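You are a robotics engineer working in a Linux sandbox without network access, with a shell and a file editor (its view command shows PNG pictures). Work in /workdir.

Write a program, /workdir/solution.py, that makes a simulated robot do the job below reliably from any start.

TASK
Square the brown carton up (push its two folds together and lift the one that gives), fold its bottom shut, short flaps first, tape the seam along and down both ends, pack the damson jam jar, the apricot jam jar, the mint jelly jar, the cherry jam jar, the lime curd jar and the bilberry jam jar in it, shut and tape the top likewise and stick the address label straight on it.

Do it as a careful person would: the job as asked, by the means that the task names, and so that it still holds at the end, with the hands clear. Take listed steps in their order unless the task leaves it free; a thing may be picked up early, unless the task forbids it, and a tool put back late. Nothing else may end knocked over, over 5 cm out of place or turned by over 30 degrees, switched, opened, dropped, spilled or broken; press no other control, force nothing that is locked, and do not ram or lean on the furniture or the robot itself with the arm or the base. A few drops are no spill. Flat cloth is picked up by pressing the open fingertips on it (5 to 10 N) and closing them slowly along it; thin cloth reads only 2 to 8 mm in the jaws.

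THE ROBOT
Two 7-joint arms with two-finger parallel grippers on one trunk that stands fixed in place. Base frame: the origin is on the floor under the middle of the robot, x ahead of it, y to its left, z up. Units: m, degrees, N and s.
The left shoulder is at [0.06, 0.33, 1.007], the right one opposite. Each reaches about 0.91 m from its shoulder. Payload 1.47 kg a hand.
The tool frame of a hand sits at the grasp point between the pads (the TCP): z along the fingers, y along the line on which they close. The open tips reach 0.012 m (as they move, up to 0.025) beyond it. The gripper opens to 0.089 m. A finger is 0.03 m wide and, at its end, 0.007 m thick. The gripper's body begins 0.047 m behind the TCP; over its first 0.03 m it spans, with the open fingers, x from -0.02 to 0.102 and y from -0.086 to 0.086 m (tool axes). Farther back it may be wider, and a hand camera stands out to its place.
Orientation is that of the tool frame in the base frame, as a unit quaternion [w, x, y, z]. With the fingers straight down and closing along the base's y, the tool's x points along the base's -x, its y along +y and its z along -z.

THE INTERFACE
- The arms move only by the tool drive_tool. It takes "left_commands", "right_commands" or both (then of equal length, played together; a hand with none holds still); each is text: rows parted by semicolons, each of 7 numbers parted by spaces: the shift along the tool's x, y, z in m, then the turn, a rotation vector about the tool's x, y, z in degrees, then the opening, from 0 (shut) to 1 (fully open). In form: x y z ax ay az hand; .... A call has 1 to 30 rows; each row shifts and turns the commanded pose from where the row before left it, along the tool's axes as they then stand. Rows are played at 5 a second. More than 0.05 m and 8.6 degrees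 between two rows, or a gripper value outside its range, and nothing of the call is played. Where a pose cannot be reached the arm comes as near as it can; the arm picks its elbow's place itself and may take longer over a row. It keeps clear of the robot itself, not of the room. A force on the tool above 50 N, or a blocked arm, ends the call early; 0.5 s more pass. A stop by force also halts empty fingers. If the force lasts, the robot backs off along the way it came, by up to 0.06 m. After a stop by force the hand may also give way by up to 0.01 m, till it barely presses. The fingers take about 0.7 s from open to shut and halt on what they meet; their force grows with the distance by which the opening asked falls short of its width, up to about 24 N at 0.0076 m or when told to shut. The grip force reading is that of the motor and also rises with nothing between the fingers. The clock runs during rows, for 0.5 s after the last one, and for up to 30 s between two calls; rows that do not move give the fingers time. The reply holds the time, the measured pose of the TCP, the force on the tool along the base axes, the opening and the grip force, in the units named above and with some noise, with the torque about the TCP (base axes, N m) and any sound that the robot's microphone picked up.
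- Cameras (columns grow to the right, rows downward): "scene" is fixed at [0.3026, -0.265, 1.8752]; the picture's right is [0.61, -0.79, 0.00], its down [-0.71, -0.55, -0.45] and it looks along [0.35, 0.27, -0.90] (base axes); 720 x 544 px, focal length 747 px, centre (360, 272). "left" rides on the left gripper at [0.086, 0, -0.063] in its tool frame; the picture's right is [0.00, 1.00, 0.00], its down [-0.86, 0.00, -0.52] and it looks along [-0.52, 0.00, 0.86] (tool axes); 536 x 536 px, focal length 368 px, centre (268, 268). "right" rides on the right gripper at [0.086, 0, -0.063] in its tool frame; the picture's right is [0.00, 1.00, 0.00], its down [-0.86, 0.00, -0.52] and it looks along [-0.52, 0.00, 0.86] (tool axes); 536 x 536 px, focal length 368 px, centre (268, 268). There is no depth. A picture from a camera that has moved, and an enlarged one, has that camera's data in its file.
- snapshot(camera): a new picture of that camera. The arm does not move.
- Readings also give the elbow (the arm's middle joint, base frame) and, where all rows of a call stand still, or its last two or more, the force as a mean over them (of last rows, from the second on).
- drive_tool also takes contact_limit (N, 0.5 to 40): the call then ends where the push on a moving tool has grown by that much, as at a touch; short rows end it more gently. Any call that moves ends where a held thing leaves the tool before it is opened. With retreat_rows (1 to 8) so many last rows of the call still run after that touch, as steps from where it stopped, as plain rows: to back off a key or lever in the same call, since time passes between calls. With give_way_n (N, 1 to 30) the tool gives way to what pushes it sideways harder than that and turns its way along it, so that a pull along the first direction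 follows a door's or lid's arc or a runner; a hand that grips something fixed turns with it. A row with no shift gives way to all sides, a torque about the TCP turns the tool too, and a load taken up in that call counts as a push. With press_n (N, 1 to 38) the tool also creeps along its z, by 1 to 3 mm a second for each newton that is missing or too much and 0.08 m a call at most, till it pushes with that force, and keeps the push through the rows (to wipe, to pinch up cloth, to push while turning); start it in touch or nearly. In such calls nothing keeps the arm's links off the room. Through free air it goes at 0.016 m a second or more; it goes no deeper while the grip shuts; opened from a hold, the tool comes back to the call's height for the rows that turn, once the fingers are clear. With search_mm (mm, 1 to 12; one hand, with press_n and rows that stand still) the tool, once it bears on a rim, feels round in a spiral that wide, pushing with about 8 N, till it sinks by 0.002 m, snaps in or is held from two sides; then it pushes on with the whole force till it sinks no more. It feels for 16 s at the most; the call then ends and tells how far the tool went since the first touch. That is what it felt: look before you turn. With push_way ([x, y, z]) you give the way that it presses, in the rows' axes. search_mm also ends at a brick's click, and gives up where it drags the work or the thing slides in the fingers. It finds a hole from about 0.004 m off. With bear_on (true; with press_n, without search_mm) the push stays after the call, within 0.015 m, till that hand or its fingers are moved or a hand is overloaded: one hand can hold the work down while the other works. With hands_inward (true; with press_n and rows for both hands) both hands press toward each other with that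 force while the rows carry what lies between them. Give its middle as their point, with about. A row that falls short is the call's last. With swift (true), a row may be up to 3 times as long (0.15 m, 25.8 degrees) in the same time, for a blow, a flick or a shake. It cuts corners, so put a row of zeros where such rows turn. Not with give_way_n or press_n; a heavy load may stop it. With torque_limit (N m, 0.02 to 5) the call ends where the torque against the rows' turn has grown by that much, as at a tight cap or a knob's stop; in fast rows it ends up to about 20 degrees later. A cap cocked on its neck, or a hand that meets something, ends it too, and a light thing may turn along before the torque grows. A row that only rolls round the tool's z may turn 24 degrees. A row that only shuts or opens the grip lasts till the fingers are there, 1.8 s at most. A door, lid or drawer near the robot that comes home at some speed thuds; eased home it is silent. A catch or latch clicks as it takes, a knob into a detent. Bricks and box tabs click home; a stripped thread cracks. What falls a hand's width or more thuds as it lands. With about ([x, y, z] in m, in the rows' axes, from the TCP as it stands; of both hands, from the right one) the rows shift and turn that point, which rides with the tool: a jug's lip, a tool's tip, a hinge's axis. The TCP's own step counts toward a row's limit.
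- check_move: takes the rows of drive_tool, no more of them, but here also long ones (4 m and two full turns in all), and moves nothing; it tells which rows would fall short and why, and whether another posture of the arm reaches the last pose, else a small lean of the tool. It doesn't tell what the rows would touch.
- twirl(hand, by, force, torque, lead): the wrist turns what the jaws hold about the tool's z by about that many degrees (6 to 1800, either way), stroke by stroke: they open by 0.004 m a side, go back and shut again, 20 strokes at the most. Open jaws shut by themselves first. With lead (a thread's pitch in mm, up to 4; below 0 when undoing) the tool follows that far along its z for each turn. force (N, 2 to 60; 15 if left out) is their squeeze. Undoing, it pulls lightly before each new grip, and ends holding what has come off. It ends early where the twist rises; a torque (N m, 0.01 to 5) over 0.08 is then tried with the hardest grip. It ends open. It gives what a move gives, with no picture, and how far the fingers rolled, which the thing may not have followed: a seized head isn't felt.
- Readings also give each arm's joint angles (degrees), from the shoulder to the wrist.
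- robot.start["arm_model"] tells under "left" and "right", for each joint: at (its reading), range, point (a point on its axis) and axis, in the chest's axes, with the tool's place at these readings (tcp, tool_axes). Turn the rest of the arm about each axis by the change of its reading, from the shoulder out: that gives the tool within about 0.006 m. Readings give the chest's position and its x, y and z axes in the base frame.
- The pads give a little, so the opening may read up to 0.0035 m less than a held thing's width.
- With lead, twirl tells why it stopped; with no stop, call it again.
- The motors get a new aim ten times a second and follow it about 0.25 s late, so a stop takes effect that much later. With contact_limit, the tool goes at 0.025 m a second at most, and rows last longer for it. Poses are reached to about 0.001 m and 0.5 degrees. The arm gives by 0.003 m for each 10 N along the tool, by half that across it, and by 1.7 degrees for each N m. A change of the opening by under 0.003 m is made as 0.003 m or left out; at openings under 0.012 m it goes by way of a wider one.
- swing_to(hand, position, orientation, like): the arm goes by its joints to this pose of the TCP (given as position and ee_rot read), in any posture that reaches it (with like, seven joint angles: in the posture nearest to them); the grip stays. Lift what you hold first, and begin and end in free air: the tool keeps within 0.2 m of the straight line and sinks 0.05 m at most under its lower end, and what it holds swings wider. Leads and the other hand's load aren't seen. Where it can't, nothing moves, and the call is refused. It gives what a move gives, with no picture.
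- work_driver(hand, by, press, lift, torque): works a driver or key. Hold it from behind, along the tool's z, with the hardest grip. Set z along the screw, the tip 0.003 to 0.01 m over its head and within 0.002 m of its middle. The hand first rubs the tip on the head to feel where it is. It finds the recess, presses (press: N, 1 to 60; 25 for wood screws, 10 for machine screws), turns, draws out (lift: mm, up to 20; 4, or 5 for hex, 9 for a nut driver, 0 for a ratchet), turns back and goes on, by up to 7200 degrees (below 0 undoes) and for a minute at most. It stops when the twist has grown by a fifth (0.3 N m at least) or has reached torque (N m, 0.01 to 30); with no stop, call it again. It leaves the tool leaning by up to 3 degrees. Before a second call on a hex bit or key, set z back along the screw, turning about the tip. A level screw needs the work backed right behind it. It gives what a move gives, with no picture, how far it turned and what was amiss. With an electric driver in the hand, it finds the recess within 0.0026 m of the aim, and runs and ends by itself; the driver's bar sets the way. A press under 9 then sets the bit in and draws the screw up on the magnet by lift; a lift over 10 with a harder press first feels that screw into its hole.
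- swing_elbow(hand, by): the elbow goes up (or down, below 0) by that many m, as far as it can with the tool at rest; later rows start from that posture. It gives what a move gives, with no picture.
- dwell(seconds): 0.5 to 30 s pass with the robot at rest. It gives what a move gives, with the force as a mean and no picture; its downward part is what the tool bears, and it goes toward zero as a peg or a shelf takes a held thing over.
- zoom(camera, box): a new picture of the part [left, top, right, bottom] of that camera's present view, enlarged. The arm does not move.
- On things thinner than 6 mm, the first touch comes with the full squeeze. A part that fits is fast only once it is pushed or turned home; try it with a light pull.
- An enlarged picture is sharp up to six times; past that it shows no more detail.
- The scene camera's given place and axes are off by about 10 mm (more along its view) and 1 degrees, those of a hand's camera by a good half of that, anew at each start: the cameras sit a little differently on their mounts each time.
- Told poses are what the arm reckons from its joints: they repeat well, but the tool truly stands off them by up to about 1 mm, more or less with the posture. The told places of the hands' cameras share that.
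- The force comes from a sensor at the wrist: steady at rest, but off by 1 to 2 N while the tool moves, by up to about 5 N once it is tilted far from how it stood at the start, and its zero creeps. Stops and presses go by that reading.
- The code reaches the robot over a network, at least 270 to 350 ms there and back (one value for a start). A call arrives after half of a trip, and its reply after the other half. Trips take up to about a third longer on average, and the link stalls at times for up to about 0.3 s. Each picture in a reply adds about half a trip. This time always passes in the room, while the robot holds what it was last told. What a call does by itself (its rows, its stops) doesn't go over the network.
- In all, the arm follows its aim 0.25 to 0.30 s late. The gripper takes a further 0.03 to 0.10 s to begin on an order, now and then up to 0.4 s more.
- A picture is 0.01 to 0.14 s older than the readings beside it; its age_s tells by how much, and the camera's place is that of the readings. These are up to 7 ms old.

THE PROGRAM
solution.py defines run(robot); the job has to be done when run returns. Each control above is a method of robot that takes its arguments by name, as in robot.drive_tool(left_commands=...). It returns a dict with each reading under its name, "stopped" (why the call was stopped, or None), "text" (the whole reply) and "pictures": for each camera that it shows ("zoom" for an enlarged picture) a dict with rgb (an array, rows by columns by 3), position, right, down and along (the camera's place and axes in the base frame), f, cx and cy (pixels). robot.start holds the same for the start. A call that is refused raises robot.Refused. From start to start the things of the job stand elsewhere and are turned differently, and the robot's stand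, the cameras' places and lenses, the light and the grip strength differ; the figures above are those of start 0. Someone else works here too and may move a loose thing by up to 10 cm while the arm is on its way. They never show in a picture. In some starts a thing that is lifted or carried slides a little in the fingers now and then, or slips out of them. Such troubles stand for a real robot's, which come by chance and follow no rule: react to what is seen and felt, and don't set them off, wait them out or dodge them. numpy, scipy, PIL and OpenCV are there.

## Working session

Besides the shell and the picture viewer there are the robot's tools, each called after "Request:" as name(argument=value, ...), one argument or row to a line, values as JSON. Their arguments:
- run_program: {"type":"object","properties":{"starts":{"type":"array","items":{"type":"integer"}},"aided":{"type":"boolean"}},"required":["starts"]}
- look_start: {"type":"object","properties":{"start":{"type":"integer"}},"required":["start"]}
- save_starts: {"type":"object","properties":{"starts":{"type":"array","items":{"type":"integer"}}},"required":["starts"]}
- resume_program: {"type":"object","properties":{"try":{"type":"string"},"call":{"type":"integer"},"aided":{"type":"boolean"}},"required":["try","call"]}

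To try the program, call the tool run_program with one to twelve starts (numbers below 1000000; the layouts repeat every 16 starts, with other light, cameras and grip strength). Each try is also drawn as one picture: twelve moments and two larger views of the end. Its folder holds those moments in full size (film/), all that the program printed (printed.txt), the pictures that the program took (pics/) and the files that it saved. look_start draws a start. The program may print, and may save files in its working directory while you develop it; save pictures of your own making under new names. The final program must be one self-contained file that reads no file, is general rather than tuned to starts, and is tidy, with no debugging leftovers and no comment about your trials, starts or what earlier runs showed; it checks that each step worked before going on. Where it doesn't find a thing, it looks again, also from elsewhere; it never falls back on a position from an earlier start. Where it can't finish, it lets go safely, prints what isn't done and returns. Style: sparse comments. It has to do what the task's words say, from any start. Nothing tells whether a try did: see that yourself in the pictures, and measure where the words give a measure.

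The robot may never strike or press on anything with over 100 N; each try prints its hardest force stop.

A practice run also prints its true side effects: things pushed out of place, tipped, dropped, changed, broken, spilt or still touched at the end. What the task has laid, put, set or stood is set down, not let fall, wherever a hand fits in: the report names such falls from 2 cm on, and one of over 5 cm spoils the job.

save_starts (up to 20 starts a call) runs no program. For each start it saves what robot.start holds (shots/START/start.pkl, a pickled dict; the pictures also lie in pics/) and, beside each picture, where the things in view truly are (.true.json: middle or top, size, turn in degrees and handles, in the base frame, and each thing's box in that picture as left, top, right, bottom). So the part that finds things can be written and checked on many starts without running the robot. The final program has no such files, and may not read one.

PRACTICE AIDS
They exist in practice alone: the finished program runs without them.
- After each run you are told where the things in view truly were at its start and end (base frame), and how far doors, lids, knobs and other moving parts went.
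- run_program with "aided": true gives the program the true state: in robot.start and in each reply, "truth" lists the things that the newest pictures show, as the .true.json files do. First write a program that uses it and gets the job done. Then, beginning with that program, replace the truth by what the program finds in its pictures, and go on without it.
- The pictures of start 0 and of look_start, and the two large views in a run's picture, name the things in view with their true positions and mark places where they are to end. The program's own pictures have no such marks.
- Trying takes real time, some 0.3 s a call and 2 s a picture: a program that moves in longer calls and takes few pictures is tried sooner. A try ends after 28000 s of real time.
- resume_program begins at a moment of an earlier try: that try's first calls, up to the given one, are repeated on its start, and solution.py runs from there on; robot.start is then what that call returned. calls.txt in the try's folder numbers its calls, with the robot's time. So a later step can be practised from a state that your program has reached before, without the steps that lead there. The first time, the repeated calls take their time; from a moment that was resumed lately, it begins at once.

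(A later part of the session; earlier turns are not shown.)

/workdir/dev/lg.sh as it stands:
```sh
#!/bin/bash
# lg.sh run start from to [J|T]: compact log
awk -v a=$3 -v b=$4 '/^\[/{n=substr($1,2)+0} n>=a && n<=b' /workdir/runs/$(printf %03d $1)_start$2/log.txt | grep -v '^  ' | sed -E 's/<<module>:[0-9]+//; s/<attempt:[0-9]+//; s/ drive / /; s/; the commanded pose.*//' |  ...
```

Request:
run_program(
  starts=[49,52,53,54,55,56],
  aided=true,
)

```text
start 49: the program ran to its end; ended at 968 s after 370 calls; force stops 0; side effects: none; picture: runs/044_start49/film.png
truly, at the start (base frame, m): brown carton middle [0.505, 0.085, 0.742], turned -90.0 degrees; damson jam jar middle [0.394, 0.266, 0.772], turned 67.0 degrees; brown carton inside top [0.46, 0.085, 0.828], turned -90.0 degrees; apricot jam jar middle [0.384, 0.352, 0.772], turned -103.0 degrees; mint jelly jar middle [0.735, 0.234, 0.772], turned -107.0 degrees; cherry jam jar middle [0.406, -0.235, 0.772], turned -34.0 degrees; lime curd jar middle [0.529, -0.245, 0.772], turned -70.0 degrees; bilberry jam jar middle [0.682, -0.224, 0.772], turned -173.0 degrees; address label middle [0.532, 0.303, 0.816], turned -107.0 degrees; brown carton back bottom flap middle [0.411, -0.085, 0.752], turned to 0.0 degrees (shut 90.0, open 0.0); brown carton back wall middle [0.505, -0.085, 0.752], turned to 178.0 degrees (shut 90.0, open 0.0); brown carton back top flap middle [0.599, -0.085, 0.752], turned to 0.0 degrees (shut 90.0, open 0.0); brown carton front bottom flap middle [0.411, 0.085, 0.742], turned to 0.0 degrees (shut 90.0, open 0.0); brown carton left bottom flap middle [0.415, 0.12, 0.749], turned to 0.0 degrees (shut 90.0, open 0.0); brown carton left wall middle [0.505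, 0.12, 0.749], turned to 2.0 degrees (shut 90.0, open 0.0); brown carton front top flap middle [0.599, 0.085, 0.742], turned to 0.0 degrees (shut 90.0, open 0.0)
truly, at the end (base frame, m): brown carton middle [0.53, -0.071, 0.792], turned 165.0 degrees; address label middle [0.547, 0.056, 0.845], turned -106.0 degrees; label feeder middle [0.557, 0.299, 0.777], turned -108.0 degrees; red tape gun middle [0.532, -0.383, 0.769], turned -1.0 degrees; brown carton right top flap middle [0.478, 0.032, 0.839], turned to 89.9 degrees (shut 90.0, open 0.0); brown carton back top flap middle [0.568, 0.054, 0.843], turned to 90.1 degrees (shut 90.0, open 0.0); brown carton front top flap middle [0.541, -0.029, 0.843], turned to 90.1 degrees (shut 90.0, open 0.0); brown carton back wall middle [0.579, 0.096, 0.792], turned to 88.7 degrees (shut 90.0, open 0.0); brown carton right wall middle [0.437, 0.045, 0.792], turned to 91.3 degrees (shut 90.0, open 0.0)
truly, parts that move: brown carton back bottom flap turns from 90 (shut) to 0 (open) degrees: 0 at the start, -32.6 to 90.3 on the way, 90 at the end; brown carton back wall turns from 90 (shut) to 0 (open) degrees: 178 at the start, 45 to 178 on the way, 88.7 at the end; brown carton back top flap turns from 90 (shut) to 0 (open) degrees: 0 at the start, -32.4 to 90.3 on the way, 90.1 at the end; brown carton front bottom flap turns from 90 (shut) to 0 (open) degrees: 0 at the start, -33.3 to 90.3 on the way, 90 at the end; brown carton left bottom flap turns from 90 (shut) to 0 (open) degrees: 0 at the start, 0 to 95.2 on the way, 89.7 at the end; brown carton left wall turns from 90 (shut) to 0 (open) degrees: 2 at the start, 2 to 110.3 on the way, 91.3 at the end; brown carton front top flap turns from 90 (shut)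 to 0 (open) degrees: 0 at the start, -32.8 to 90.3 on the way, 90.1 at the end; brown carton right bottom flap turns from 90 (shut) to 0 (open) degrees: -0 at the start, -0 to 95.9 on the way, 89.7 at the end
done 967.2

start 52: the program ran to its end; ended at 758 s after 333 calls; force stops 0; side effects: none; picture: runs/044_start52/film.png
truly, at the start (base frame, m): brown carton middle [0.655, -0.015, 0.742], turned -90.0 degrees; damson jam jar middle [0.535, 0.164, 0.772], turned -124.0 degrees; brown carton inside top [0.61, -0.015, 0.828], turned -90.0 degrees; apricot jam jar middle [0.837, 0.034, 0.772], turned 15.0 degrees; mint jelly jar middle [0.839, -0.064, 0.772], turned 158.0 degrees; cherry jam jar middle [0.583, -0.373, 0.772], turned 162.0 degrees; lime curd jar middle [0.667, -0.371, 0.772], turned 56.0 degrees; bilberry jam jar middle [0.812, -0.361, 0.772], turned -153.0 degrees; address label middle [0.68, 0.285, 0.816], turned -90.0 degrees; brown carton left bottom flap middle [0.565, 0.02, 0.749], turned to 0.0 degrees (shut 90.0, open 0.0); brown carton front bottom flap middle [0.561, -0.015, 0.742], turned to 0.0 degrees (shut 90.0, open 0.0)
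truly, at the end (base frame, m): brown carton middle [0.485, -0.136, 0.876], turned -61.0 degrees; damson jam jar middle [0.541, 0.276, 0.772], turned -110.0 degrees; apricot jam jar middle [0.707, 0.431, 0.772], turned 15.0 degrees; mint jelly jar middle [0.507, -0.664, 0.772], turned 102.0 degrees; lime curd jar middle [0.59, -0.603, 0.772], turned 92.0 degrees; bilberry jam jar middle [0.601, -0.711, 0.772], turned -146.0 degrees; address label middle [0.68, 0.285, 0.816], turned -90.0 degrees; brown carton front bottom flap middle [0.515, -0.12, 0.954], turned to 51.6 degrees (shut 90.0, open 0.0); brown carton right bottom flap middle [0.599, -0.163, 0.925], turned to 87.4 degrees (shut 90.0, open 0.0); brown carton back bottom flap middle [0.608, -0.069, 0.954], turned to 51.6 degrees (shut 90.0, open 0.0); brown carton left bottom flap middle [0.523, -0.025, 0.925], turned to 87.4 degrees (shut 90.0, open 0.0); brown carton front top flap middle [0.486, -0.136, 0.783], turned to 1.5 degrees (shut 90.0, open 0.0); brown carton left wall middle [0.503, 0.013, 0.876], turned to 89.9 degrees (shut 90.0, open 0.0); brown carton back wall middle [0.637, -0.053, 0.876], turned to 90.1 degrees (shut 90.0, open 0.0)
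truly, parts that move: brown carton left bottom flap turns from 90 (shut) to 0 (open) degrees: 0 at the start, 0 to 95.5 on the way, 87.4 at the end; brown carton front bottom flap turns from 90 (shut) to 0 (open) degrees: 0 at the start, -32.8 to 90.2 on the way, 51.6 at the end; brown carton right bottom flap turns from 90 (shut) to 0 (open) degrees: -0 at the start, -0 to 97 on the way, 87.4 at the end; brown carton back bottom flap turns from 90 (shut) to 0 (open) degrees: 0 at the start, -33.3 to 90.3 on the way, 51.6 at the end; brown carton back wall turns from 90 (shut) to 0 (open) degrees: 178 at the start, 45 to 178 on the way, 90.1 at the end; brown carton right wall turns from 90 (shut) to 0 (open) degrees: 2 at the start, 2 to 135 on the way, 89.9 at the end; brown carton left wall turns from 90 (shut) to 0 (open) degrees: 2 at the start, 2 to 109 on the way, 89.9 at the end; brown carton back top flap turns from 90 (shut) to 0 (open) degrees: 0 at the start, 0 to 0.3 on the way, 0.3 at the end
snag 22 a thing slipped out of the right hand
snag 45 something is in the way of the cherry jam jar
snag 213 the tape does not stick
snag 246 the carton is not to be seen
snag 284 a hand did not reach its goal
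snag 309 a hand did not reach its goal
snag 329 a hand did not reach its goal
FAILED step 5 tape the bottom Snag('a hand did not reach its goal') call 332

start 53: the program ran to its end; ended at 874 s after 338 calls; force stops 0; side effects: none; picture: runs/044_start53/film.png
truly, at the start (base frame, m): damson jam jar middle [0.745, 0.082, 0.772], turned -52.0 degrees; brown carton inside top [0.462, 0.08, 0.828], turned -79.0 degrees; apricot jam jar middle [0.703, 0.254, 0.772], turned 119.0 degrees; mint jelly jar middle [0.461, 0.293, 0.772], turned 168.0 degrees; cherry jam jar middle [0.446, -0.267, 0.772], turned 158.0 degrees; lime curd jar middle [0.558, -0.25, 0.772], turned -44.0 degrees; bilberry jam jar middle [0.693, -0.238, 0.772], turned -55.0 degrees; address label middle [0.506, 0.41, 0.816], turned -89.0 degrees; brown carton back bottom flap middle [0.445, -0.096, 0.752], turned to 0.0 degrees (shut 90.0, open 0.0); brown carton left bottom flap middle [0.411, 0.106, 0.749], turned to 0.0 degrees (shut 90.0, open 0.0); brown carton back wall middle [0.537, -0.079, 0.752], turned to 178.0 degrees (shut 90.0, open 0.0); brown carton front bottom flap middle [0.414, 0.071, 0.742], turned to 0.0 degrees (shut 90.0, open 0.0); brown carton left wall middle [0.5, 0.123, 0.749], turned to 2.0 degrees (shut 90.0, open 0.0); brown carton back top flap middle [0.629, -0.062, 0.752], turned to 0.0 degrees (shut 90.0, open 0.0); brown carton left top flap middle [0.588, 0.139, 0.749], turned to 0.0 degrees (shut 90.0, open 0.0); label feeder middle [0.532, 0.41, 0.777], turned -89.0 degrees
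truly, at the end (base frame, m): brown carton middle [0.533, -0.074, 0.792], turned 166.0 degrees; address label middle [0.548, 0.055, 0.845], turned -105.0 degrees; label feeder middle [0.532, 0.41, 0.777], turned -89.0 degrees; red tape gun middle [0.582, -0.385, 0.769], turned 0.0 degrees; brown carton right top flap middle [0.479, 0.028, 0.839], turned to 89.9 degrees (shut 90.0, open 0.0); brown carton back top flap middle [0.568, 0.052, 0.843], turned to 90.1 degrees (shut 90.0, open 0.0); brown carton front top flap middle [0.543, -0.032, 0.843], turned to 90.1 degrees (shut 90.0, open 0.0); brown carton back wall middle [0.579, 0.094, 0.792], turned to 88.7 degrees (shut 90.0, open 0.0); brown carton right wall middle [0.438, 0.04, 0.792], turned to 91.3 degrees (shut 90.0, open 0.0)
truly, parts that move: brown carton back bottom flap turns from 90 (shut) to 0 (open) degrees: 0 at the start, -32.8 to 90.3 on the way, 90 at the end; brown carton left bottom flap turns from 90 (shut) to 0 (open) degrees: 0 at the start, -0.1 to 95.6 on the way, 89.7 at the end; brown carton back wall turns from 90 (shut) to 0 (open) degrees: 178 at the start, 45 to 178 on the way, 88.7 at the end; brown carton front bottom flap turns from 90 (shut) to 0 (open) degrees: 0 at the start, -33.8 to 90.3 on the way, 90 at the end; brown carton left wall turns from 90 (shut) to 0 (open) degrees: 2 at the start, 2 to 109.7 on the way, 91.3 at the end; brown carton back top flap turns from 90 (shut) to 0 (open) degrees: 0 at the start, -32.3 to 90.3 on the way, 90.1 at the end; brown carton left top flap turns from 90 (shut) to 0 (open) degrees: 0 at the start, -1.6 to 96.6 on the way, 89.9 at the end; brown carton front top flap turns from 90 (shut) to 0 (open) degrees: 0 at the start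, -32.9 to 90.3 on the way, 90.1 at the end
done 873.1

start 54: the program ran to its end; ended at 792 s after 320 calls; force stops 0; side effects: none; picture: runs/044_start54/film.png
truly, at the start (base frame, m): brown carton middle [0.581, 0.021, 0.742], turned -62.0 degrees; damson jam jar middle [0.511, 0.301, 0.772], turned -16.0 degrees; brown carton inside top [0.541, 0.0, 0.828], turned -62.0 degrees; apricot jam jar middle [0.502, 0.209, 0.772], turned -145.0 degrees; mint jelly jar middle [0.692, 0.221, 0.772], turned 93.0 degrees; cherry jam jar middle [0.497, -0.3, 0.772], turned -4.0 degrees; lime curd jar middle [0.66, -0.29, 0.772], turned 46.0 degrees; bilberry jam jar middle [0.76, -0.3, 0.772], turned 103.0 degrees; address label middle [0.65, 0.34, 0.816], turned -78.0 degrees; brown carton back bottom flap middle [0.577, -0.173, 0.752], turned to 0.0 degrees (shut 90.0, open 0.0); red tape gun middle [0.628, -0.435, 0.769], turned 0.0 degrees; brown carton back wall middle [0.66, -0.13, 0.752], turned to 178.0 degrees (shut 90.0, open 0.0); brown carton back top flap middle [0.743, -0.086, 0.752], turned to 0.0 degrees (shut 90.0, open 0.0); brown carton left bottom flap middle [0.485, 0.01, 0.749], turned to 0.0 degrees (shut 90.0, open 0.0); brown carton left wall middle [0.564, 0.052, 0.749], turned to 2.0 degrees (shut 90.0, open 0.0); brown carton front bottom flap middle [0.498, -0.023, 0.742], turned to 0.0 degrees (shut 90.0, open 0.0)
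truly, at the end (base frame, m): brown carton middle [0.654, -0.104, 0.876], turned 1.0 degrees; damson jam jar middle [0.511, 0.301, 0.772], turned -16.0 degrees; brown carton inside top [0.653, -0.017, 0.921], turned 1.0 degrees; mint jelly jar middle [0.692, 0.221, 0.772], turned 93.0 degrees; cherry jam jar middle [0.494, -0.324, 0.772], turned -8.0 degrees; lime curd jar middle [0.565, -0.563, 0.772], turned 18.0 degrees; bilberry jam jar middle [0.67, -0.575, 0.772], turned 119.0 degrees; address label middle [0.65, 0.34, 0.816], turned -78.0 degrees; brown carton left bottom flap middle [0.572, -0.017, 0.923], turned to 89.9 degrees (shut 90.0, open 0.0); brown carton front bottom flap middle [0.654, -0.061, 0.927], turned to 90.1 degrees (shut 90.0, open 0.0); brown carton left wall middle [0.528, -0.019, 0.876], turned to 91.7 degrees (shut 90.0, open 0.0); brown carton back wall middle [0.646, 0.07, 0.876], turned to 88.3 degrees (shut 90.0, open 0.0); brown carton back bottom flap middle [0.647, 0.027, 0.927], turned to 90.1 degrees (shut 90.0, open 0.0); label feeder middle [0.675, 0.346, 0.777], turned -78.0 degrees; red tape gun middle [0.634, -0.428, 0.769], turned -1.0 degrees
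truly, parts that move: brown carton back bottom flap turns from 90 (shut) to 0 (open) degrees: 0 at the start, -33.8 to 90.3 on the way, 90.1 at the end; brown carton back wall turns from 90 (shut) to 0 (open) degrees: 178 at the start, 45 to 178 on the way, 88.3 at the end; brown carton back top flap turns from 90 (shut) to 0 (open) degrees: 0 at the start, -0.2 to 0.5 on the way, -0.2 at the end; brown carton left bottom flap turns from 90 (shut) to 0 (open) degrees: 0 at the start, -0.1 to 97.2 on the way, 89.9 at the end; brown carton left wall turns from 90 (shut) to 0 (open) degrees: 2 at the start, 2 to 107.6 on the way, 91.7 at the end; brown carton front bottom flap turns from 90 (shut) to 0 (open) degrees: 0 at the start, -33.9 to 90.3 on the way, 90.1 at the end; brown carton right bottom flap turns from 90 (shut) to 0 (open) degrees: -0 at the start, -0 to 96.2 on the way, 89.9 at the end; brown carton left top flap turns from 90 (shut) to 0 (open) degrees: 0 at the start, -0.1 to 0 on the way, -0.1 at the end
snag 152 the tape is not cut
snag 193 a hand did not reach its goal
snag 232 a hand did not reach its goal
snag 271 a hand did not reach its goal
snag 310 a hand did not reach its goal
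FAILED step 5 tape the bottom Snag('a hand did not reach its goal') call 319

start 55: the program ran to its end; ended at 1062 s after 434 calls; force stops 0; side effects: none; picture: runs/044_start55/film.png
truly, at the start (base frame, m): brown carton middle [0.605, 0.085, 0.742], turned -90.0 degrees; damson jam jar middle [0.458, 0.333, 0.772], turned 129.0 degrees; brown carton inside top [0.56, 0.085, 0.828], turned -90.0 degrees; apricot jam jar middle [0.779, 0.159, 0.772], turned -10.0 degrees; mint jelly jar middle [0.763, 0.256, 0.772], turned -133.0 degrees; cherry jam jar middle [0.784, -0.215, 0.772], turned -85.0 degrees; lime curd jar middle [0.489, -0.253, 0.772], turned 7.0 degrees; bilberry jam jar middle [0.695, -0.262, 0.772], turned -99.0 degrees; address label middle [0.63, 0.385, 0.816], turned -90.0 degrees; brown carton left bottom flap middle [0.515, 0.12, 0.749], turned to 0.0 degrees (shut 90.0, open 0.0); label feeder middle [0.656, 0.385, 0.777], turned -90.0 degrees; brown carton front bottom flap middle [0.511, 0.085, 0.742], turned to 0.0 degrees (shut 90.0, open 0.0); brown carton left wall middle [0.605, 0.12, 0.749], turned to 2.0 degrees (shut 90.0, open 0.0); brown carton back bottom flap middle [0.511, -0.085, 0.752], turned to 0.0 degrees (shut 90.0, open 0.0); brown carton left top flap middle [0.695, 0.12, 0.749], turned to 0.0 degrees (shut 90.0, open 0.0); brown carton front top flap middle [0.699, 0.085, 0.742], turned to 0.0 degrees (shut 90.0, open 0.0)
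truly, at the end (base frame, m): brown carton middle [0.529, -0.073, 0.792], turned 165.0 degrees; address label middle [0.548, 0.052, 0.845], turned -105.0 degrees; brown carton right top flap middle [0.478, 0.03, 0.839], turned to 89.9 degrees (shut 90.0, open 0.0); brown carton back top flap middle [0.568, 0.052, 0.843], turned to 90.1 degrees (shut 90.0, open 0.0); label feeder middle [0.656, 0.385, 0.777], turned -90.0 degrees; brown carton front top flap middle [0.54, -0.031, 0.843], turned to 90.1 degrees (shut 90.0, open 0.0); red tape gun middle [0.629, -0.383, 0.769], turned -1.0 degrees; brown carton back wall middle [0.58, 0.093, 0.792], turned to 88.3 degrees (shut 90.0, open 0.0); brown carton right wall middle [0.437, 0.042, 0.792], turned to 91.7 degrees (shut 90.0, open 0.0)
truly, parts that move: brown carton left bottom flap turns from 90 (shut) to 0 (open) degrees: 0 at the start, 0 to 96.2 on the way, 89.7 at the end; brown carton front bottom flap turns from 90 (shut) to 0 (open) degrees: 0 at the start, -33.4 to 90.3 on the way, 90 at the end; brown carton left wall turns from 90 (shut) to 0 (open) degrees: 2 at the start, 2 to 108.4 on the way, 91.7 at the end; brown carton back bottom flap turns from 90 (shut) to 0 (open) degrees: 0 at the start, -33.6 to 90.3 on the way, 90 at the end; brown carton left top flap turns from 90 (shut) to 0 (open) degrees: 0 at the start, -0.3 to 97.3 on the way, 89.9 at the end; brown carton front top flap turns from 90 (shut) to 0 (open) degrees: 0 at the start, -32.5 to 90.3 on the way, 90.1 at the end; brown carton back wall turns from 90 (shut) to 0 (open) degrees: 178 at the start, 45.3 to 178 on the way, 88.3 at the end; brown carton back top flap turns from 90 (shut) to 0 (open) degrees: 0 at the start,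 -33.5 to 90.3 on the way, 90.1 at the end
snag 329 stopped in row 5 (left hand): the arm was blocked (arm near the robot's body); the commanded pose is now the measured one
snag 355 the label is not where it was
snag 380 the label is not where it was
snag 405 the label is not where it was
snag 430 the label is not where it was
FAILED step 17 stick the label on Snag('the label is not where it was') call 433

start 56: the program ran to its end; ended at 896 s after 343 calls; force stops 0; side effects: none; picture: runs/044_start56/film.png
truly, at the start (base frame, m): brown carton middle [0.596, 0.074, 0.742], turned -75.0 degrees; damson jam jar middle [0.456, 0.206, 0.772], turned 66.0 degrees; brown carton inside top [0.553, 0.062, 0.828], turned -75.0 degrees; apricot jam jar middle [0.463, 0.293, 0.772], turned -164.0 degrees; mint jelly jar middle [0.437, 0.375, 0.772], turned -40.0 degrees; cherry jam jar middle [0.458, -0.276, 0.772], turned -75.0 degrees; lime curd jar middle [0.561, -0.321, 0.772], turned -91.0 degrees; bilberry jam jar middle [0.751, -0.314, 0.772], turned -21.0 degrees; address label middle [0.599, 0.351, 0.816], turned -114.0 degrees; brown carton back bottom flap middle [0.55, -0.115, 0.752], turned to 0.0 degrees (shut 90.0, open 0.0); brown carton back wall middle [0.641, -0.09, 0.752], turned to 178.0 degrees (shut 90.0, open 0.0); brown carton front bottom flap middle [0.506, 0.049, 0.742], turned to 0.0 degrees (shut 90.0, open 0.0); brown carton left bottom flap middle [0.5, 0.084, 0.749], turned to 0.0 degrees (shut 90.0, open 0.0); brown carton left wall middle [0.587, 0.108, 0.749], turned to 2.0 degrees (shut 90.0, open 0.0); label feeder middle [0.623, 0.341, 0.777], turned -114.0 degrees; brown carton back top flap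 middle [0.731, -0.066, 0.752], turned to 0.0 degrees (shut 90.0, open 0.0)
truly, at the end (base frame, m): brown carton middle [0.532, -0.071, 0.792], turned 165.0 degrees; address label middle [0.55, 0.055, 0.845], turned -105.0 degrees; label feeder middle [0.623, 0.341, 0.777], turned -114.0 degrees; red tape gun middle [0.583, -0.434, 0.769], turned 0.0 degrees; brown carton right top flap middle [0.48, 0.031, 0.839], turned to 89.9 degrees (shut 90.0, open 0.0); brown carton back top flap middle [0.569, 0.054, 0.843], turned to 90.1 degrees (shut 90.0, open 0.0); brown carton front top flap middle [0.543, -0.029, 0.843], turned to 90.1 degrees (shut 90.0, open 0.0); brown carton back wall middle [0.58, 0.096, 0.792], turned to 88.6 degrees (shut 90.0, open 0.0); brown carton right wall middle [0.438, 0.043, 0.792], turned to 91.4 degrees (shut 90.0, open 0.0)
truly, parts that move: brown carton back bottom flap turns from 90 (shut) to 0 (open) degrees: 0 at the start, -33.1 to 90.3 on the way, 90 at the end; brown carton back wall turns from 90 (shut) to 0 (open) degrees: 178 at the start, 45.7 to 178 on the way, 88.6 at the end; brown carton front bottom flap turns from 90 (shut) to 0 (open) degrees: 0 at the start, -33.2 to 90.3 on the way, 90 at the end; brown carton left bottom flap turns from 90 (shut) to 0 (open) degrees: 0 at the start, 0 to 96.2 on the way, 89.7 at the end; brown carton left wall turns from 90 (shut) to 0 (open) degrees: 2 at the start, 2 to 109 on the way, 91.4 at the end; brown carton back top flap turns from 90 (shut) to 0 (open) degrees: 0 at the start, -32.7 to 90.3 on the way, 90.1 at the end; brown carton left top flap turns from 90 (shut) to 0 (open) degrees: 0 at the start, -0.1 to 96 on the way, 89.9 at the end; brown carton front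 top flap turns from 90 (shut) to 0 (open) degrees: 0 at the start, -32.3 to 90.3 on the way, 90.1 at the end
snag 201 the right hand missed its grip
done 895.2
```

```bash
cd /workdir; dev/lg.sh 44 52 186 216 T | cut -c1-190; echo; dev/lg.sh 44 54 116 156 T| cut -c1-190
```

```text
[186 t=426] fold:1189 | L 0.604 0.034 0.934 F(1.4 0.2 3.3) T(0.02 -0.07 0.00) o=89.6 | R 0.520 0.040 0.946 F(1.0 1.0 2.2) T(-0.01 0.08 -0.02) o=0.0 
[187 t=433] fold:1193 | R 0.566 -0.022 0.969 F(-3.1 -2.1 4.3) T(-0.09 0.15 0.01) o=0.0 
[188 t=434] fold:1193 | R 0.567 -0.021 0.963 F(-2.6 -1.4 4.3) T(-0.06 0.10 -0.02) o=0.0 
[189 t=440] fold:1195 | L 0.620 0.178 0.975 F(0.1 -0.1 -0.3) T(-0.01 0.03 -0.01) o=0.0 | R 0.568 -0.017 0.949 F(-0.1 0.3 5.3) T(-0.06 0.09 -0.06) o=0.0 
[190 t=444] fold:1197 | L 0.586 0.049 0.950 F(0.6 3.6 7.8) T(0.02 0.03 0.00) o=0.0 
[191 t=447] fold:1198 | L 0.615 0.163 1.081 F(0.5 -0.3 -0.4) T(-0.02 0.06 -0.04) o=0.0 | R 0.536 -0.136 1.083 F(-0.2 1.4 0.0) T(-0.13 0.05 -0.11) o=0.0 
[192 t=451] look_at_carton:836<find_carton:842 | L 0.492 0.217 1.074 F(0.1 -0.6 -0.3) T(0.01 0.01 0.05) o=88.8 | R 0.491 -0.199 1.076 F(0.2 0.8 0.3) T(-0.09 0.13 -0.06) o=88.3 
[193 t=451] snaps look_at_carton:837<find_carton:842 left Bb=45 Bw=88 Fb=51 Ft=2 Lb=89 Lw=92 Rb=89 in [0.601, 0.013, 0.921] yaw -11.0 tilt 90
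[194 t=451] snaps look_at_carton:837<find_carton:842 right Bb=45 Bw=88 Fb=51 Ft=2 Lb=89 Lw=92 Rb=89 in [0.601, 0.013, 0.921] yaw -11.0 tilt 90
CARTON folded 194 2 height 0.876 expected 0.595 0.009 -14.840 true 0.601 0.013 -11.000 err -2.2 3.5 1.4
=== STEP 5 tape the bottom tape after call 194
[195 t=458] rest:260<tape:1245 | L 0.421 0.330 1.120 F(0.0 -0.6 0.1) T(0.11 0.01 0.01) o=88.8 | R 0.420 -0.331 1.121 F(-0.4 0.2 -0.7) T(-0.03 -0.05 0.01) o=88.3 
[196 t=462] swing rest:265<tape:1245 | L 0.420 0.330 1.120 F(0.3 -0.5 -0.1) T(0.09 0.05 0.02) o=88.8 
[197 t=465] look_down:830<take_gun:1228 | R 0.619 -0.498 0.982 F(-0.3 0.8 0.1) T(-0.07 0.00 -0.02) o=88.3 
[198 t=465] snaps look_down:831<take_gun:1228 right Bb=45 Bw=88 Fb=51 Lb=89 Lt=-0 Lw=92 in [0.601, 0.013, 0.921] yaw -11.0 tilt 90
VISION find_gun [ 0.82  -0.533  0.   ]
[199 t=467] take_gun:1236<tape:1246 | R 0.618 -0.501 0.818 F(-0.4 0.5 0.1) T(-0.08 -0.07 0.02) o=53.7 
[200 t=470] take_gun:1237<tape:1246 | R 0.618 -0.500 0.773 F(-0.4 0.4 0.3) T(-0.06 -0.06 0.01) o=53.7 
[201 t=472] grip:248<lift:991 | R 0.618 -0.500 0.773 F(0.2 0.5 0.1) T(-0.23 -0.17 0.01) o=21.9 
[202 t=474] lift:993<take_gun:1239 | R 0.617 -0.500 0.843 F(-0.3 0.4 -4.6) T(-0.16 0.33 0.01) o=21.9 
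[203 t=477] take_gun:1240<tape:1246 | R 0.618 -0.500 1.053 F(0.0 0.4 -4.2) T(-0.15 0.25 0.00) o=21.9 
[204 t=480] tape:1251 | L 0.535 0.027 1.056 F(0.1 -0.9 0.1) T(0.13 0.04 0.10) o=88.8 
[205 t=484] tape:1252 | L 0.529 0.029 0.956 F(-2.7 2.2 14.5) T(0.15 -0.05 0.05) o=30.0 
[206 t=490] tape:1272 | L 0.529 0.028 0.956 F(-0.1 0.0 10.5) T(0.20 0.03 0.09) o=35.6 | R 0.753 -0.013 1.081 F(0.1 1.0 -4.2) T(-0.45 0.30 -0.07) o=21.9 
[207 t=492] roll:1264<tape:1275 | L 0.529 0.028 0.956 F(-0.2 -0.1 10.5) T(0.20 0.02 0.10) o=35.6 | R 0.739 -0.011 1.081 F(0.5 0.3 -4.3) T(-0.41 0.29 -0.01) o=21.9 
[208 t=494] roll:1264<tape:1277 | L 0.529 0.028 0.956 F(-0.1 0.0 10.4) T(0.20 0.02 0.10) o=35.6 | R 0.729 -0.009 1.080 F(0.2 0.7 -4.3) T(-0.43 0.29 -0.05) o=21.9 
[209 t=495] roll:1264<tape:1277 | L 0.529 0.028 0.956 F(-0.2 0.0 10.4) T(0.19 0.02 0.09) o=35.6 | R 0.721 -0.008 1.080 F(-0.2 1.0 -4.1) T(-0.46 0.29 -0.13) o=21.9 
[210 t=497] roll:1264<tape:1277 | L 0.529 0.028 0.956 F(-0.1 0.0 10.4) T(0.19 0.01 0.09) o=35.6 | R 0.713 -0.006 1.080 F(0.1 1.1 -4.2) T(-0.45 0.29 -0.09) o=21.9 
[211 t=498] roll:1264<tape:1277 | L 0.529 0.028 0.956 F(-0.2 -0.2 10.5) T(0.21 0.02 0.10) o=35.6 | R 0.706 -0.005 1.081 F(0.0 1.3 -4.6) T(-0.38 0.28 -0.10) o=21.9 
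[212 t=500] roll:1264<tape:1277 | L 0.529 0.028 0.956 F(-0.2 0.0 10.5) T(0.19 0.03 0.10) o=35.6 | R 0.698 -0.004 1.080 F(0.1 1.1 -3.8) T(-0.52 0.30 -0.09) o=21.9 
[213 t=501] roll:1264<tape:1279 | L 0.529 0.028 0.956 F(-0.2 -0.1 10.4) T(0.20 -0.01 0.09) o=35.6 | R 0.690 -0.003 1.102 F(0.3 0.9 -4.4) T(-0.42 0.28 -0.05) o=21.9 
SNAG ('the tape does not stick',) tape 1281
[214 t=504] let_go:1368 | L 0.530 0.027 0.962 F(0.4 -0.7 5.8) T(0.12 0.01 0.08) o=49.7 
[215 t=507] let_go:1369 | L 0.505 0.033 1.062 F(0.1 -0.8 0.1) T(0.12 0.02 0.09) o=49.1 
[216 t=512] travel:963<put:1007 | R 0.619 -0.500 0.864 F(0.7 0.7 0.7) T(-0.33 -0.36 0.01) o=21.9 

[116 t=293] fold:1197 | L 0.542 0.047 0.949 F(1.3 3.2 7.6) T(0.12 -0.04 0.04) o=0.0 | R 0.524 -0.018 0.949 F(-4.5 -3.9 11.7) T(0.04 0.01 0.08) o=0.0 
[117 t=296] fold:1198 | L 0.574 0.163 1.082 F(-0.2 0.3 1.0) T(0.07 -0.02 0.06) o=0.0 | R 0.488 -0.134 1.081 F(-0.1 -0.5 -0.2) T(0.04 -0.07 0.04) o=0.0 
[118 t=300] look_at_carton:836<find_carton:842 | L 0.447 0.217 1.076 F(0.3 0.4 1.7) T(0.22 0.14 -0.07) o=88.5 | R 0.446 -0.199 1.074 F(-0.1 -0.7 0.4) T(-0.07 -0.04 0.08) o=88.9 
[119 t=300] snaps look_at_carton:837<find_carton:842 left Bb=46 Bw=88 Fb=52 Ft=0 Lb=89 Lw=92 Rb=89 in [0.571, 0.017, 0.921] yaw -11.0 tilt 90
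[120 t=300] snaps look_at_carton:837<find_carton:842 right Bb=46 Bw=88 Fb=52 Ft=0 Lb=89 Lw=92 Rb=89 in [0.571, 0.017, 0.921] yaw -11.0 tilt 90
CARTON folded 120 2 height 0.876 expected 0.552 0.010 -15.998 true 0.571 0.017 -11.000 err -2.7 4.4 0.8
=== STEP 5 tape the bottom tape after call 120
[121 t=307] rest:260<tape:1245 | L 0.420 0.329 1.119 F(-0.3 -0.4 0.7) T(0.04 -0.04 0.02) o=88.5 | R 0.418 -0.331 1.119 F(0.8 -0.8 -0.1) T(0.12 0.10 0.01) o=88.9 
[122 t=312] swing rest:265<tape:1245 | L 0.420 0.330 1.120 F(-0.2 0.2 0.6) T(-0.04 0.00 0.02) o=88.5 
[123 t=314] look_down:830<take_gun:1228 | R 0.565 -0.451 0.981 F(0.3 -1.0 0.1) T(0.13 0.02 0.08) o=88.9 
[124 t=314] snaps look_down:831<take_gun:1228 right Bb=46 Bw=88 Fb=52 Lb=89 Lw=92 in [0.571, 0.017, 0.921] yaw -11.0 tilt 90
VISION find_gun [ 0.77  -0.482  0.   ]
[125 t=317] take_gun:1236<tape:1246 | R 0.565 -0.451 0.817 F(0.4 -0.5 0.6) T(0.08 0.06 0.01) o=52.6 
[126 t=319] take_gun:1237<tape:1246 | R 0.565 -0.451 0.772 F(0.2 -0.4 0.4) T(0.06 0.02 0.02) o=52.6 
[127 t=322] grip:248<lift:991 | R 0.565 -0.451 0.772 F(1.0 -0.9 -0.1) T(-0.04 0.22 0.01) o=21.8 
[128 t=324] lift:993<take_gun:1239 | R 0.564 -0.450 0.842 F(0.5 -0.9 -4.2) T(0.06 0.42 0.00) o=21.8 
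[129 t=326] take_gun:1240<tape:1246 | R 0.563 -0.451 1.052 F(0.4 -0.6 -4.2) T(0.00 0.41 0.01) o=21.8 
[130 t=329] tape:1251 | L 0.505 0.033 1.055 F(-0.2 0.1 0.9) T(0.01 0.04 -0.01) o=88.5 
[131 t=333] tape:1252 | L 0.499 0.033 0.956 F(-0.3 1.2 13.3) T(0.07 0.18 -0.07) o=37.1 
[132 t=339] tape:1272 | L 0.499 0.033 0.956 F(-0.3 1.1 13.0) T(0.09 0.11 -0.03) o=36.7 | R 0.722 -0.012 1.080 F(0.4 -1.1 -3.4) T(-0.16 0.07 0.14) o=21.8 
[133 t=341] roll:1264<tape:1275 | L 0.499 0.033 0.956 F(-0.2 1.3 13.2) T(0.09 0.14 -0.04) o=36.7 | R 0.710 -0.010 1.080 F(2.5 -1.4 -3.6) T(-0.17 -0.44 0.12) o=21.8 
[134 t=342] roll:1264<tape:1277 | L 0.499 0.033 0.956 F(-0.9 1.7 13.3) T(0.06 0.12 -0.06) o=36.7 | R 0.703 -0.010 1.080 F(5.1 -1.8 -3.3) T(-0.37 -0.93 0.16) o=22.2 
[135 t=344] roll:1264<tape:1277 | L 0.499 0.033 0.956 F(-0.9 1.6 13.4) T(0.08 0.13 -0.07) o=36.7 | R 0.701 -0.009 1.079 F(5.1 -1.9 -3.1) T(-0.34 -0.95 0.14) o=22.6 
[136 t=345] roll:1264<tape:1277 | L 0.499 0.033 0.956 F(-1.0 1.7 13.5) T(0.08 0.13 -0.09) o=36.7 | R 0.699 -0.009 1.079 F(5.4 -2.2 -3.4) T(-0.37 -0.95 0.18) o=22.6 
[137 t=347] roll:1264<tape:1279 | L 0.499 0.033 0.956 F(-1.2 1.6 13.4) T(0.09 0.14 -0.06) o=36.7 | R 0.698 -0.009 1.101 F(5.5 -1.7 -3.9) T(-0.33 -0.98 0.17) o=23.0 heard: rip
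[138 t=350] roll:1264<tape:1282 | L 0.499 0.033 0.956 F(-0.8 1.7 13.4) T(0.07 0.14 -0.10) o=36.7 | R 0.677 -0.005 1.145 F(5.4 -1.8 0.9) T(-0.42 -1.02 0.17) o=25.0 heard: rip
[139 t=353] roll:1264<tape:1283 | L 0.499 0.033 0.956 F(-0.6 1.1 13.1) T(0.09 0.12 -0.07) o=36.7 | R 0.617 0.008 1.148 F(1.3 -1.5 6.8) T(-0.22 -0.20 0.11) o=21.8 heard: rip
[140 t=358] tape:1284 | L 0.616 0.178 1.015 F(-0.6 0.1 1.0) T(0.07 -0.08 0.09) o=44.9 
[141 t=364] roll:1264<tape:1286 | R 0.451 0.039 1.124 F(0.5 -1.1 3.6) T(-0.12 -0.55 0.10) o=21.8 heard: rip, rip, rip
[142 t=369] roll:1264<tape:1287 | R 0.315 0.064 1.073 F(0.4 -0.9 4.0) T(-0.31 -0.90 0.06) o=22.2 heard: rip, rip
[143 t=371] tape:1288 | L 0.590 0.029 0.955 F(-2.9 1.6 12.5) T(0.05 0.19 0.00) o=45.6 heard: rip
[144 t=374] tape:1290 | L 0.590 0.029 0.955 F(-2.7 1.4 12.7) T(0.07 0.23 -0.03) o=45.6 | R 0.257 0.073 1.026 F(0.2 -1.0 -3.5) T(-0.09 0.29 0.10) o=21.8 
[145 t=376] roll:1264<tape:1293 | L 0.590 0.029 0.955 F(-2.7 1.5 12.5) T(0.05 0.23 -0.01) o=45.6 | R 0.260 0.074 1.027 F(-1.2 -0.7 -3.5) T(-0.06 0.37 0.03) o=21.8 
[146 t=377] roll:1264<tape:1293 | L 0.591 0.029 0.955 F(-1.4 1.0 12.1) T(0.02 0.21 0.00) o=45.2 | R 0.262 0.073 1.028 F(-3.4 -0.2 -3.1) T(-0.03 0.61 0.13) o=21.8 
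[147 t=379] roll:1264<tape:1293 | L 0.591 0.029 0.956 F(-1.0 0.7 12.1) T(0.04 0.19 0.01) o=45.2 | R 0.262 0.073 1.028 F(-3.8 -0.2 -3.1) T(-0.02 0.65 0.14) o=21.8 heard: rip
[148 t=381] roll:1264<tape:1295 | L 0.591 0.029 0.956 F(-0.9 1.0 11.8) T(0.02 0.15 0.04) o=44.9 | R 0.262 0.074 1.011 F(-3.5 0.0 -3.0) T(-0.04 0.64 0.14) o=21.8 
[149 t=383] roll:1264<tape:1296 | L 0.592 0.029 0.955 F(-0.2 0.7 11.6) T(0.00 0.12 0.04) o=44.5 | R 0.263 0.074 0.986 F(-4.4 -0.3 -2.9) T(-0.04 0.68 0.11) o=21.8 heard: rip
[150 t=385] tape:1299 | L 0.592 0.029 0.955 F(-0.6 0.8 11.7) T(0.02 0.10 0.03) o=44.9 | R 0.315 0.062 1.043 F(0.5 -1.1 -3.9) T(-0.07 0.25 0.15) o=21.8 
[151 t=387] tape:1299 | L 0.592 0.029 0.955 F(-0.4 0.6 11.6) T(0.01 0.11 0.06) o=44.9 | R 0.364 0.055 1.073 F(-2.4 -0.7 -1.8) T(-0.05 0.42 0.18) o=21.8 
[152 t=388] tape:1299 | L 0.592 0.029 0.955 F(0.6 0.7 11.2) T(-0.02 0.09 0.06) o=44.9 | R 0.387 0.052 1.084 F(-7.4 0.2 2.8) T(0.03 0.89 0.17) o=22.2 
SNAG ('the tape is not cut',) tape 1303
[153 t=391] let_go:1368 | L 0.592 0.029 0.955 F(-0.1 0.2 0.9) T(0.05 0.00 0.04) o=58.1 
[154 t=393] let_go:1369 | L 0.594 0.052 1.059 F(0.1 0.1 0.7) T(0.04 0.01 0.03) o=58.1 
[155 t=399] travel:963<put:1007 | R 0.566 -0.451 0.863 F(0.5 -0.6 -4.0) T(0.01 0.42 0.00) o=21.8 heard: snap
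[156 t=400] set_down:1000<put:1008 | R 0.566 -0.451 0.803 F(0.3 -0.6 -3.3) T(0.01 0.38 0.01) o=21.8 
```

```bash
cd /workdir; ls runs/044_start52/film; ls runs/044_start54/film; dev/lg.sh 44 52 214 246 T | grep -v -E 'look_round|rest:' | cut -c1-190; grep -h -A0 'red tape gun' runs/044_start52/truth_1*.json | python3 -c "
import sys,json
for l in sys.stdin.read().replace('}}{','}}\n{').split('\n'):
    if l: print(json.loads(l)['red tape gun'])
" | tail -2
```

```text
00_0s.png
01_27s.png
02_66s.png
03_94s.png
04_136s.png
05_173s.png
06_245s.png
07_310s.png
08_447s.png
09_555s.png
10_727s.png
11_758s.png
00_0s.png
01_44s.png
02_67s.png
03_105s.png
04_133s.png
05_199s.png
06_256s.png
07_364s.png
08_451s.png
09_625s.png
10_733s.png
11_792s.png
[214 t=504] let_go:1368 | L 0.530 0.027 0.962 F(0.4 -0.7 5.8) T(0.12 0.01 0.08) o=49.7 
[215 t=507] let_go:1369 | L 0.505 0.033 1.062 F(0.1 -0.8 0.1) T(0.12 0.02 0.09) o=49.1 
[216 t=512] travel:963<put:1007 | R 0.619 -0.500 0.864 F(0.7 0.7 0.7) T(-0.33 -0.36 0.01) o=21.9 
[217 t=514] set_down:1000<put:1008 | R 0.618 -0.500 0.804 F(-1.1 0.5 0.1) T(-0.27 -0.44 0.01) o=21.9 
[218 t=515] set_down:1001<put:1008 | R 0.618 -0.500 0.801 F(-0.6 0.6 -3.0) T(-0.22 -0.07 0.04) o=21.9 TOUCH
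[219 t=517] release:255<put:1009 | R 0.617 -0.500 0.802 F(-0.4 0.7 -0.3) T(-0.11 -0.06 0.01) o=45.6 
[220 t=518] put:1010<let_go:1371 | R 0.616 -0.502 0.874 F(0.3 0.3 -0.5) T(-0.06 0.04 0.00) o=45.6 
VISION find_gun [ 0.841 -0.529 -0.25 ]
VISION find_label [0.68  0.286 0.548 1.472]
[238 t=554] look_at_carton:836<find_carton:842 | L 0.521 0.259 1.077 F(0.1 -0.3 -0.3) T(-0.01 0.01 0.05) o=88.8 | R 0.521 -0.226 1.078 F(0.0 1.3 -0.6) T(0.01 0.07 -0.10) o=88.3 
[239 t=554] snaps look_at_carton:837<find_carton:842 left Bb=52 Bw=90 Fb=52 Lb=87 Rb=87 Rt=0 Rw=90 in [0.561, -0.094, 0.921] yaw -61.0 tilt 90
[240 t=554] snaps look_at_carton:837<find_carton:842 right Bb=52 Bw=90 Fb=52 Lb=87 Rb=87 Rt=0 Rw=90 in [0.561, -0.094, 0.921] yaw -61.0 tilt 90
[241 t=560] look_at_carton:836<find_carton:842 | L 0.644 0.354 1.077 F(0.2 -0.4 0.1) T(0.03 0.02 0.05) o=88.8 | R 0.644 -0.130 1.078 F(0.0 1.4 0.4) T(-0.14 0.11 -0.11) o=88.3 
[242 t=560] snaps look_at_carton:837<find_carton:842 left Bb=52 Bw=90 Fb=52 Lb=87 Lw=90 Rb=87 Rw=90 in [0.561, -0.094, 0.921] yaw -61.0 tilt 90
[243 t=560] snaps look_at_carton:837<find_carton:842 right Bb=52 Bt=0 Bw=90 Fb=52 Lb=87 Lw=90 Rb=87 in [0.561, -0.094, 0.921] yaw -61.0 tilt 90
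[244 t=565] look_at_carton:836<find_carton:842 | L 0.723 0.411 1.078 F(0.3 -0.5 0.1) T(0.04 0.02 0.02) o=88.8 | R 0.722 -0.073 1.079 F(0.0 1.1 -0.1) T(-0.06 0.08 -0.11) o=88.3 
[245 t=565] snaps look_at_carton:837<find_carton:842 left Bb=52 Bt=0 Bw=90 Fb=52 Lb=87 Lt=-0 Lw=90 in [0.561, -0.094, 0.921] yaw -61.0
[246 t=565] snaps look_at_carton:837<find_carton:842 right Bb=52 Bt=0 Bw=90 Fb=52 Lb=87 Lt=-0 Lw=90 in [0.561, -0.094, 0.921] yaw -61.0
SNAG ('the carton is not to be seen',) find_carton 854
CARTON folded 246 2 height 0.876 expected 0.599 0.017 -9.644 true 0.561 -0.094 -61.000 err 348.1 275.4 8.6
{'name': 'red tape gun', 'centre': [0.678, -0.485, 0.769], 'size': [0.307, 0.125, 0.058], 'yaw': 0.0, 'tilt': 0, 'foot_top_z': [0.74, 0.798], 'handles': [[0.585, -0.502, 0.769]]}Traceback (most recent call last):
  File "<string>", line 4, in <module>
    if l: print(json.loads(l)['red tape gun'])
                ~~~~~~~~~~^^^
    return _default_decoder.decode(s)
           ~~~~~~~~~~~~~~~~~~~~~~~^^^
    obj, end = self.raw_decode(s, idx=_w(s, 0).end())
               ~~~~~~~~~~~~~~~^^^^^^^^^^^^^^^^^^^^^^^
    raise JSONDecodeError("Expecting value", s, err.value) from None
json.decoder.JSONDecodeError: Expecting value: line 1 column 1 (char 0)
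```

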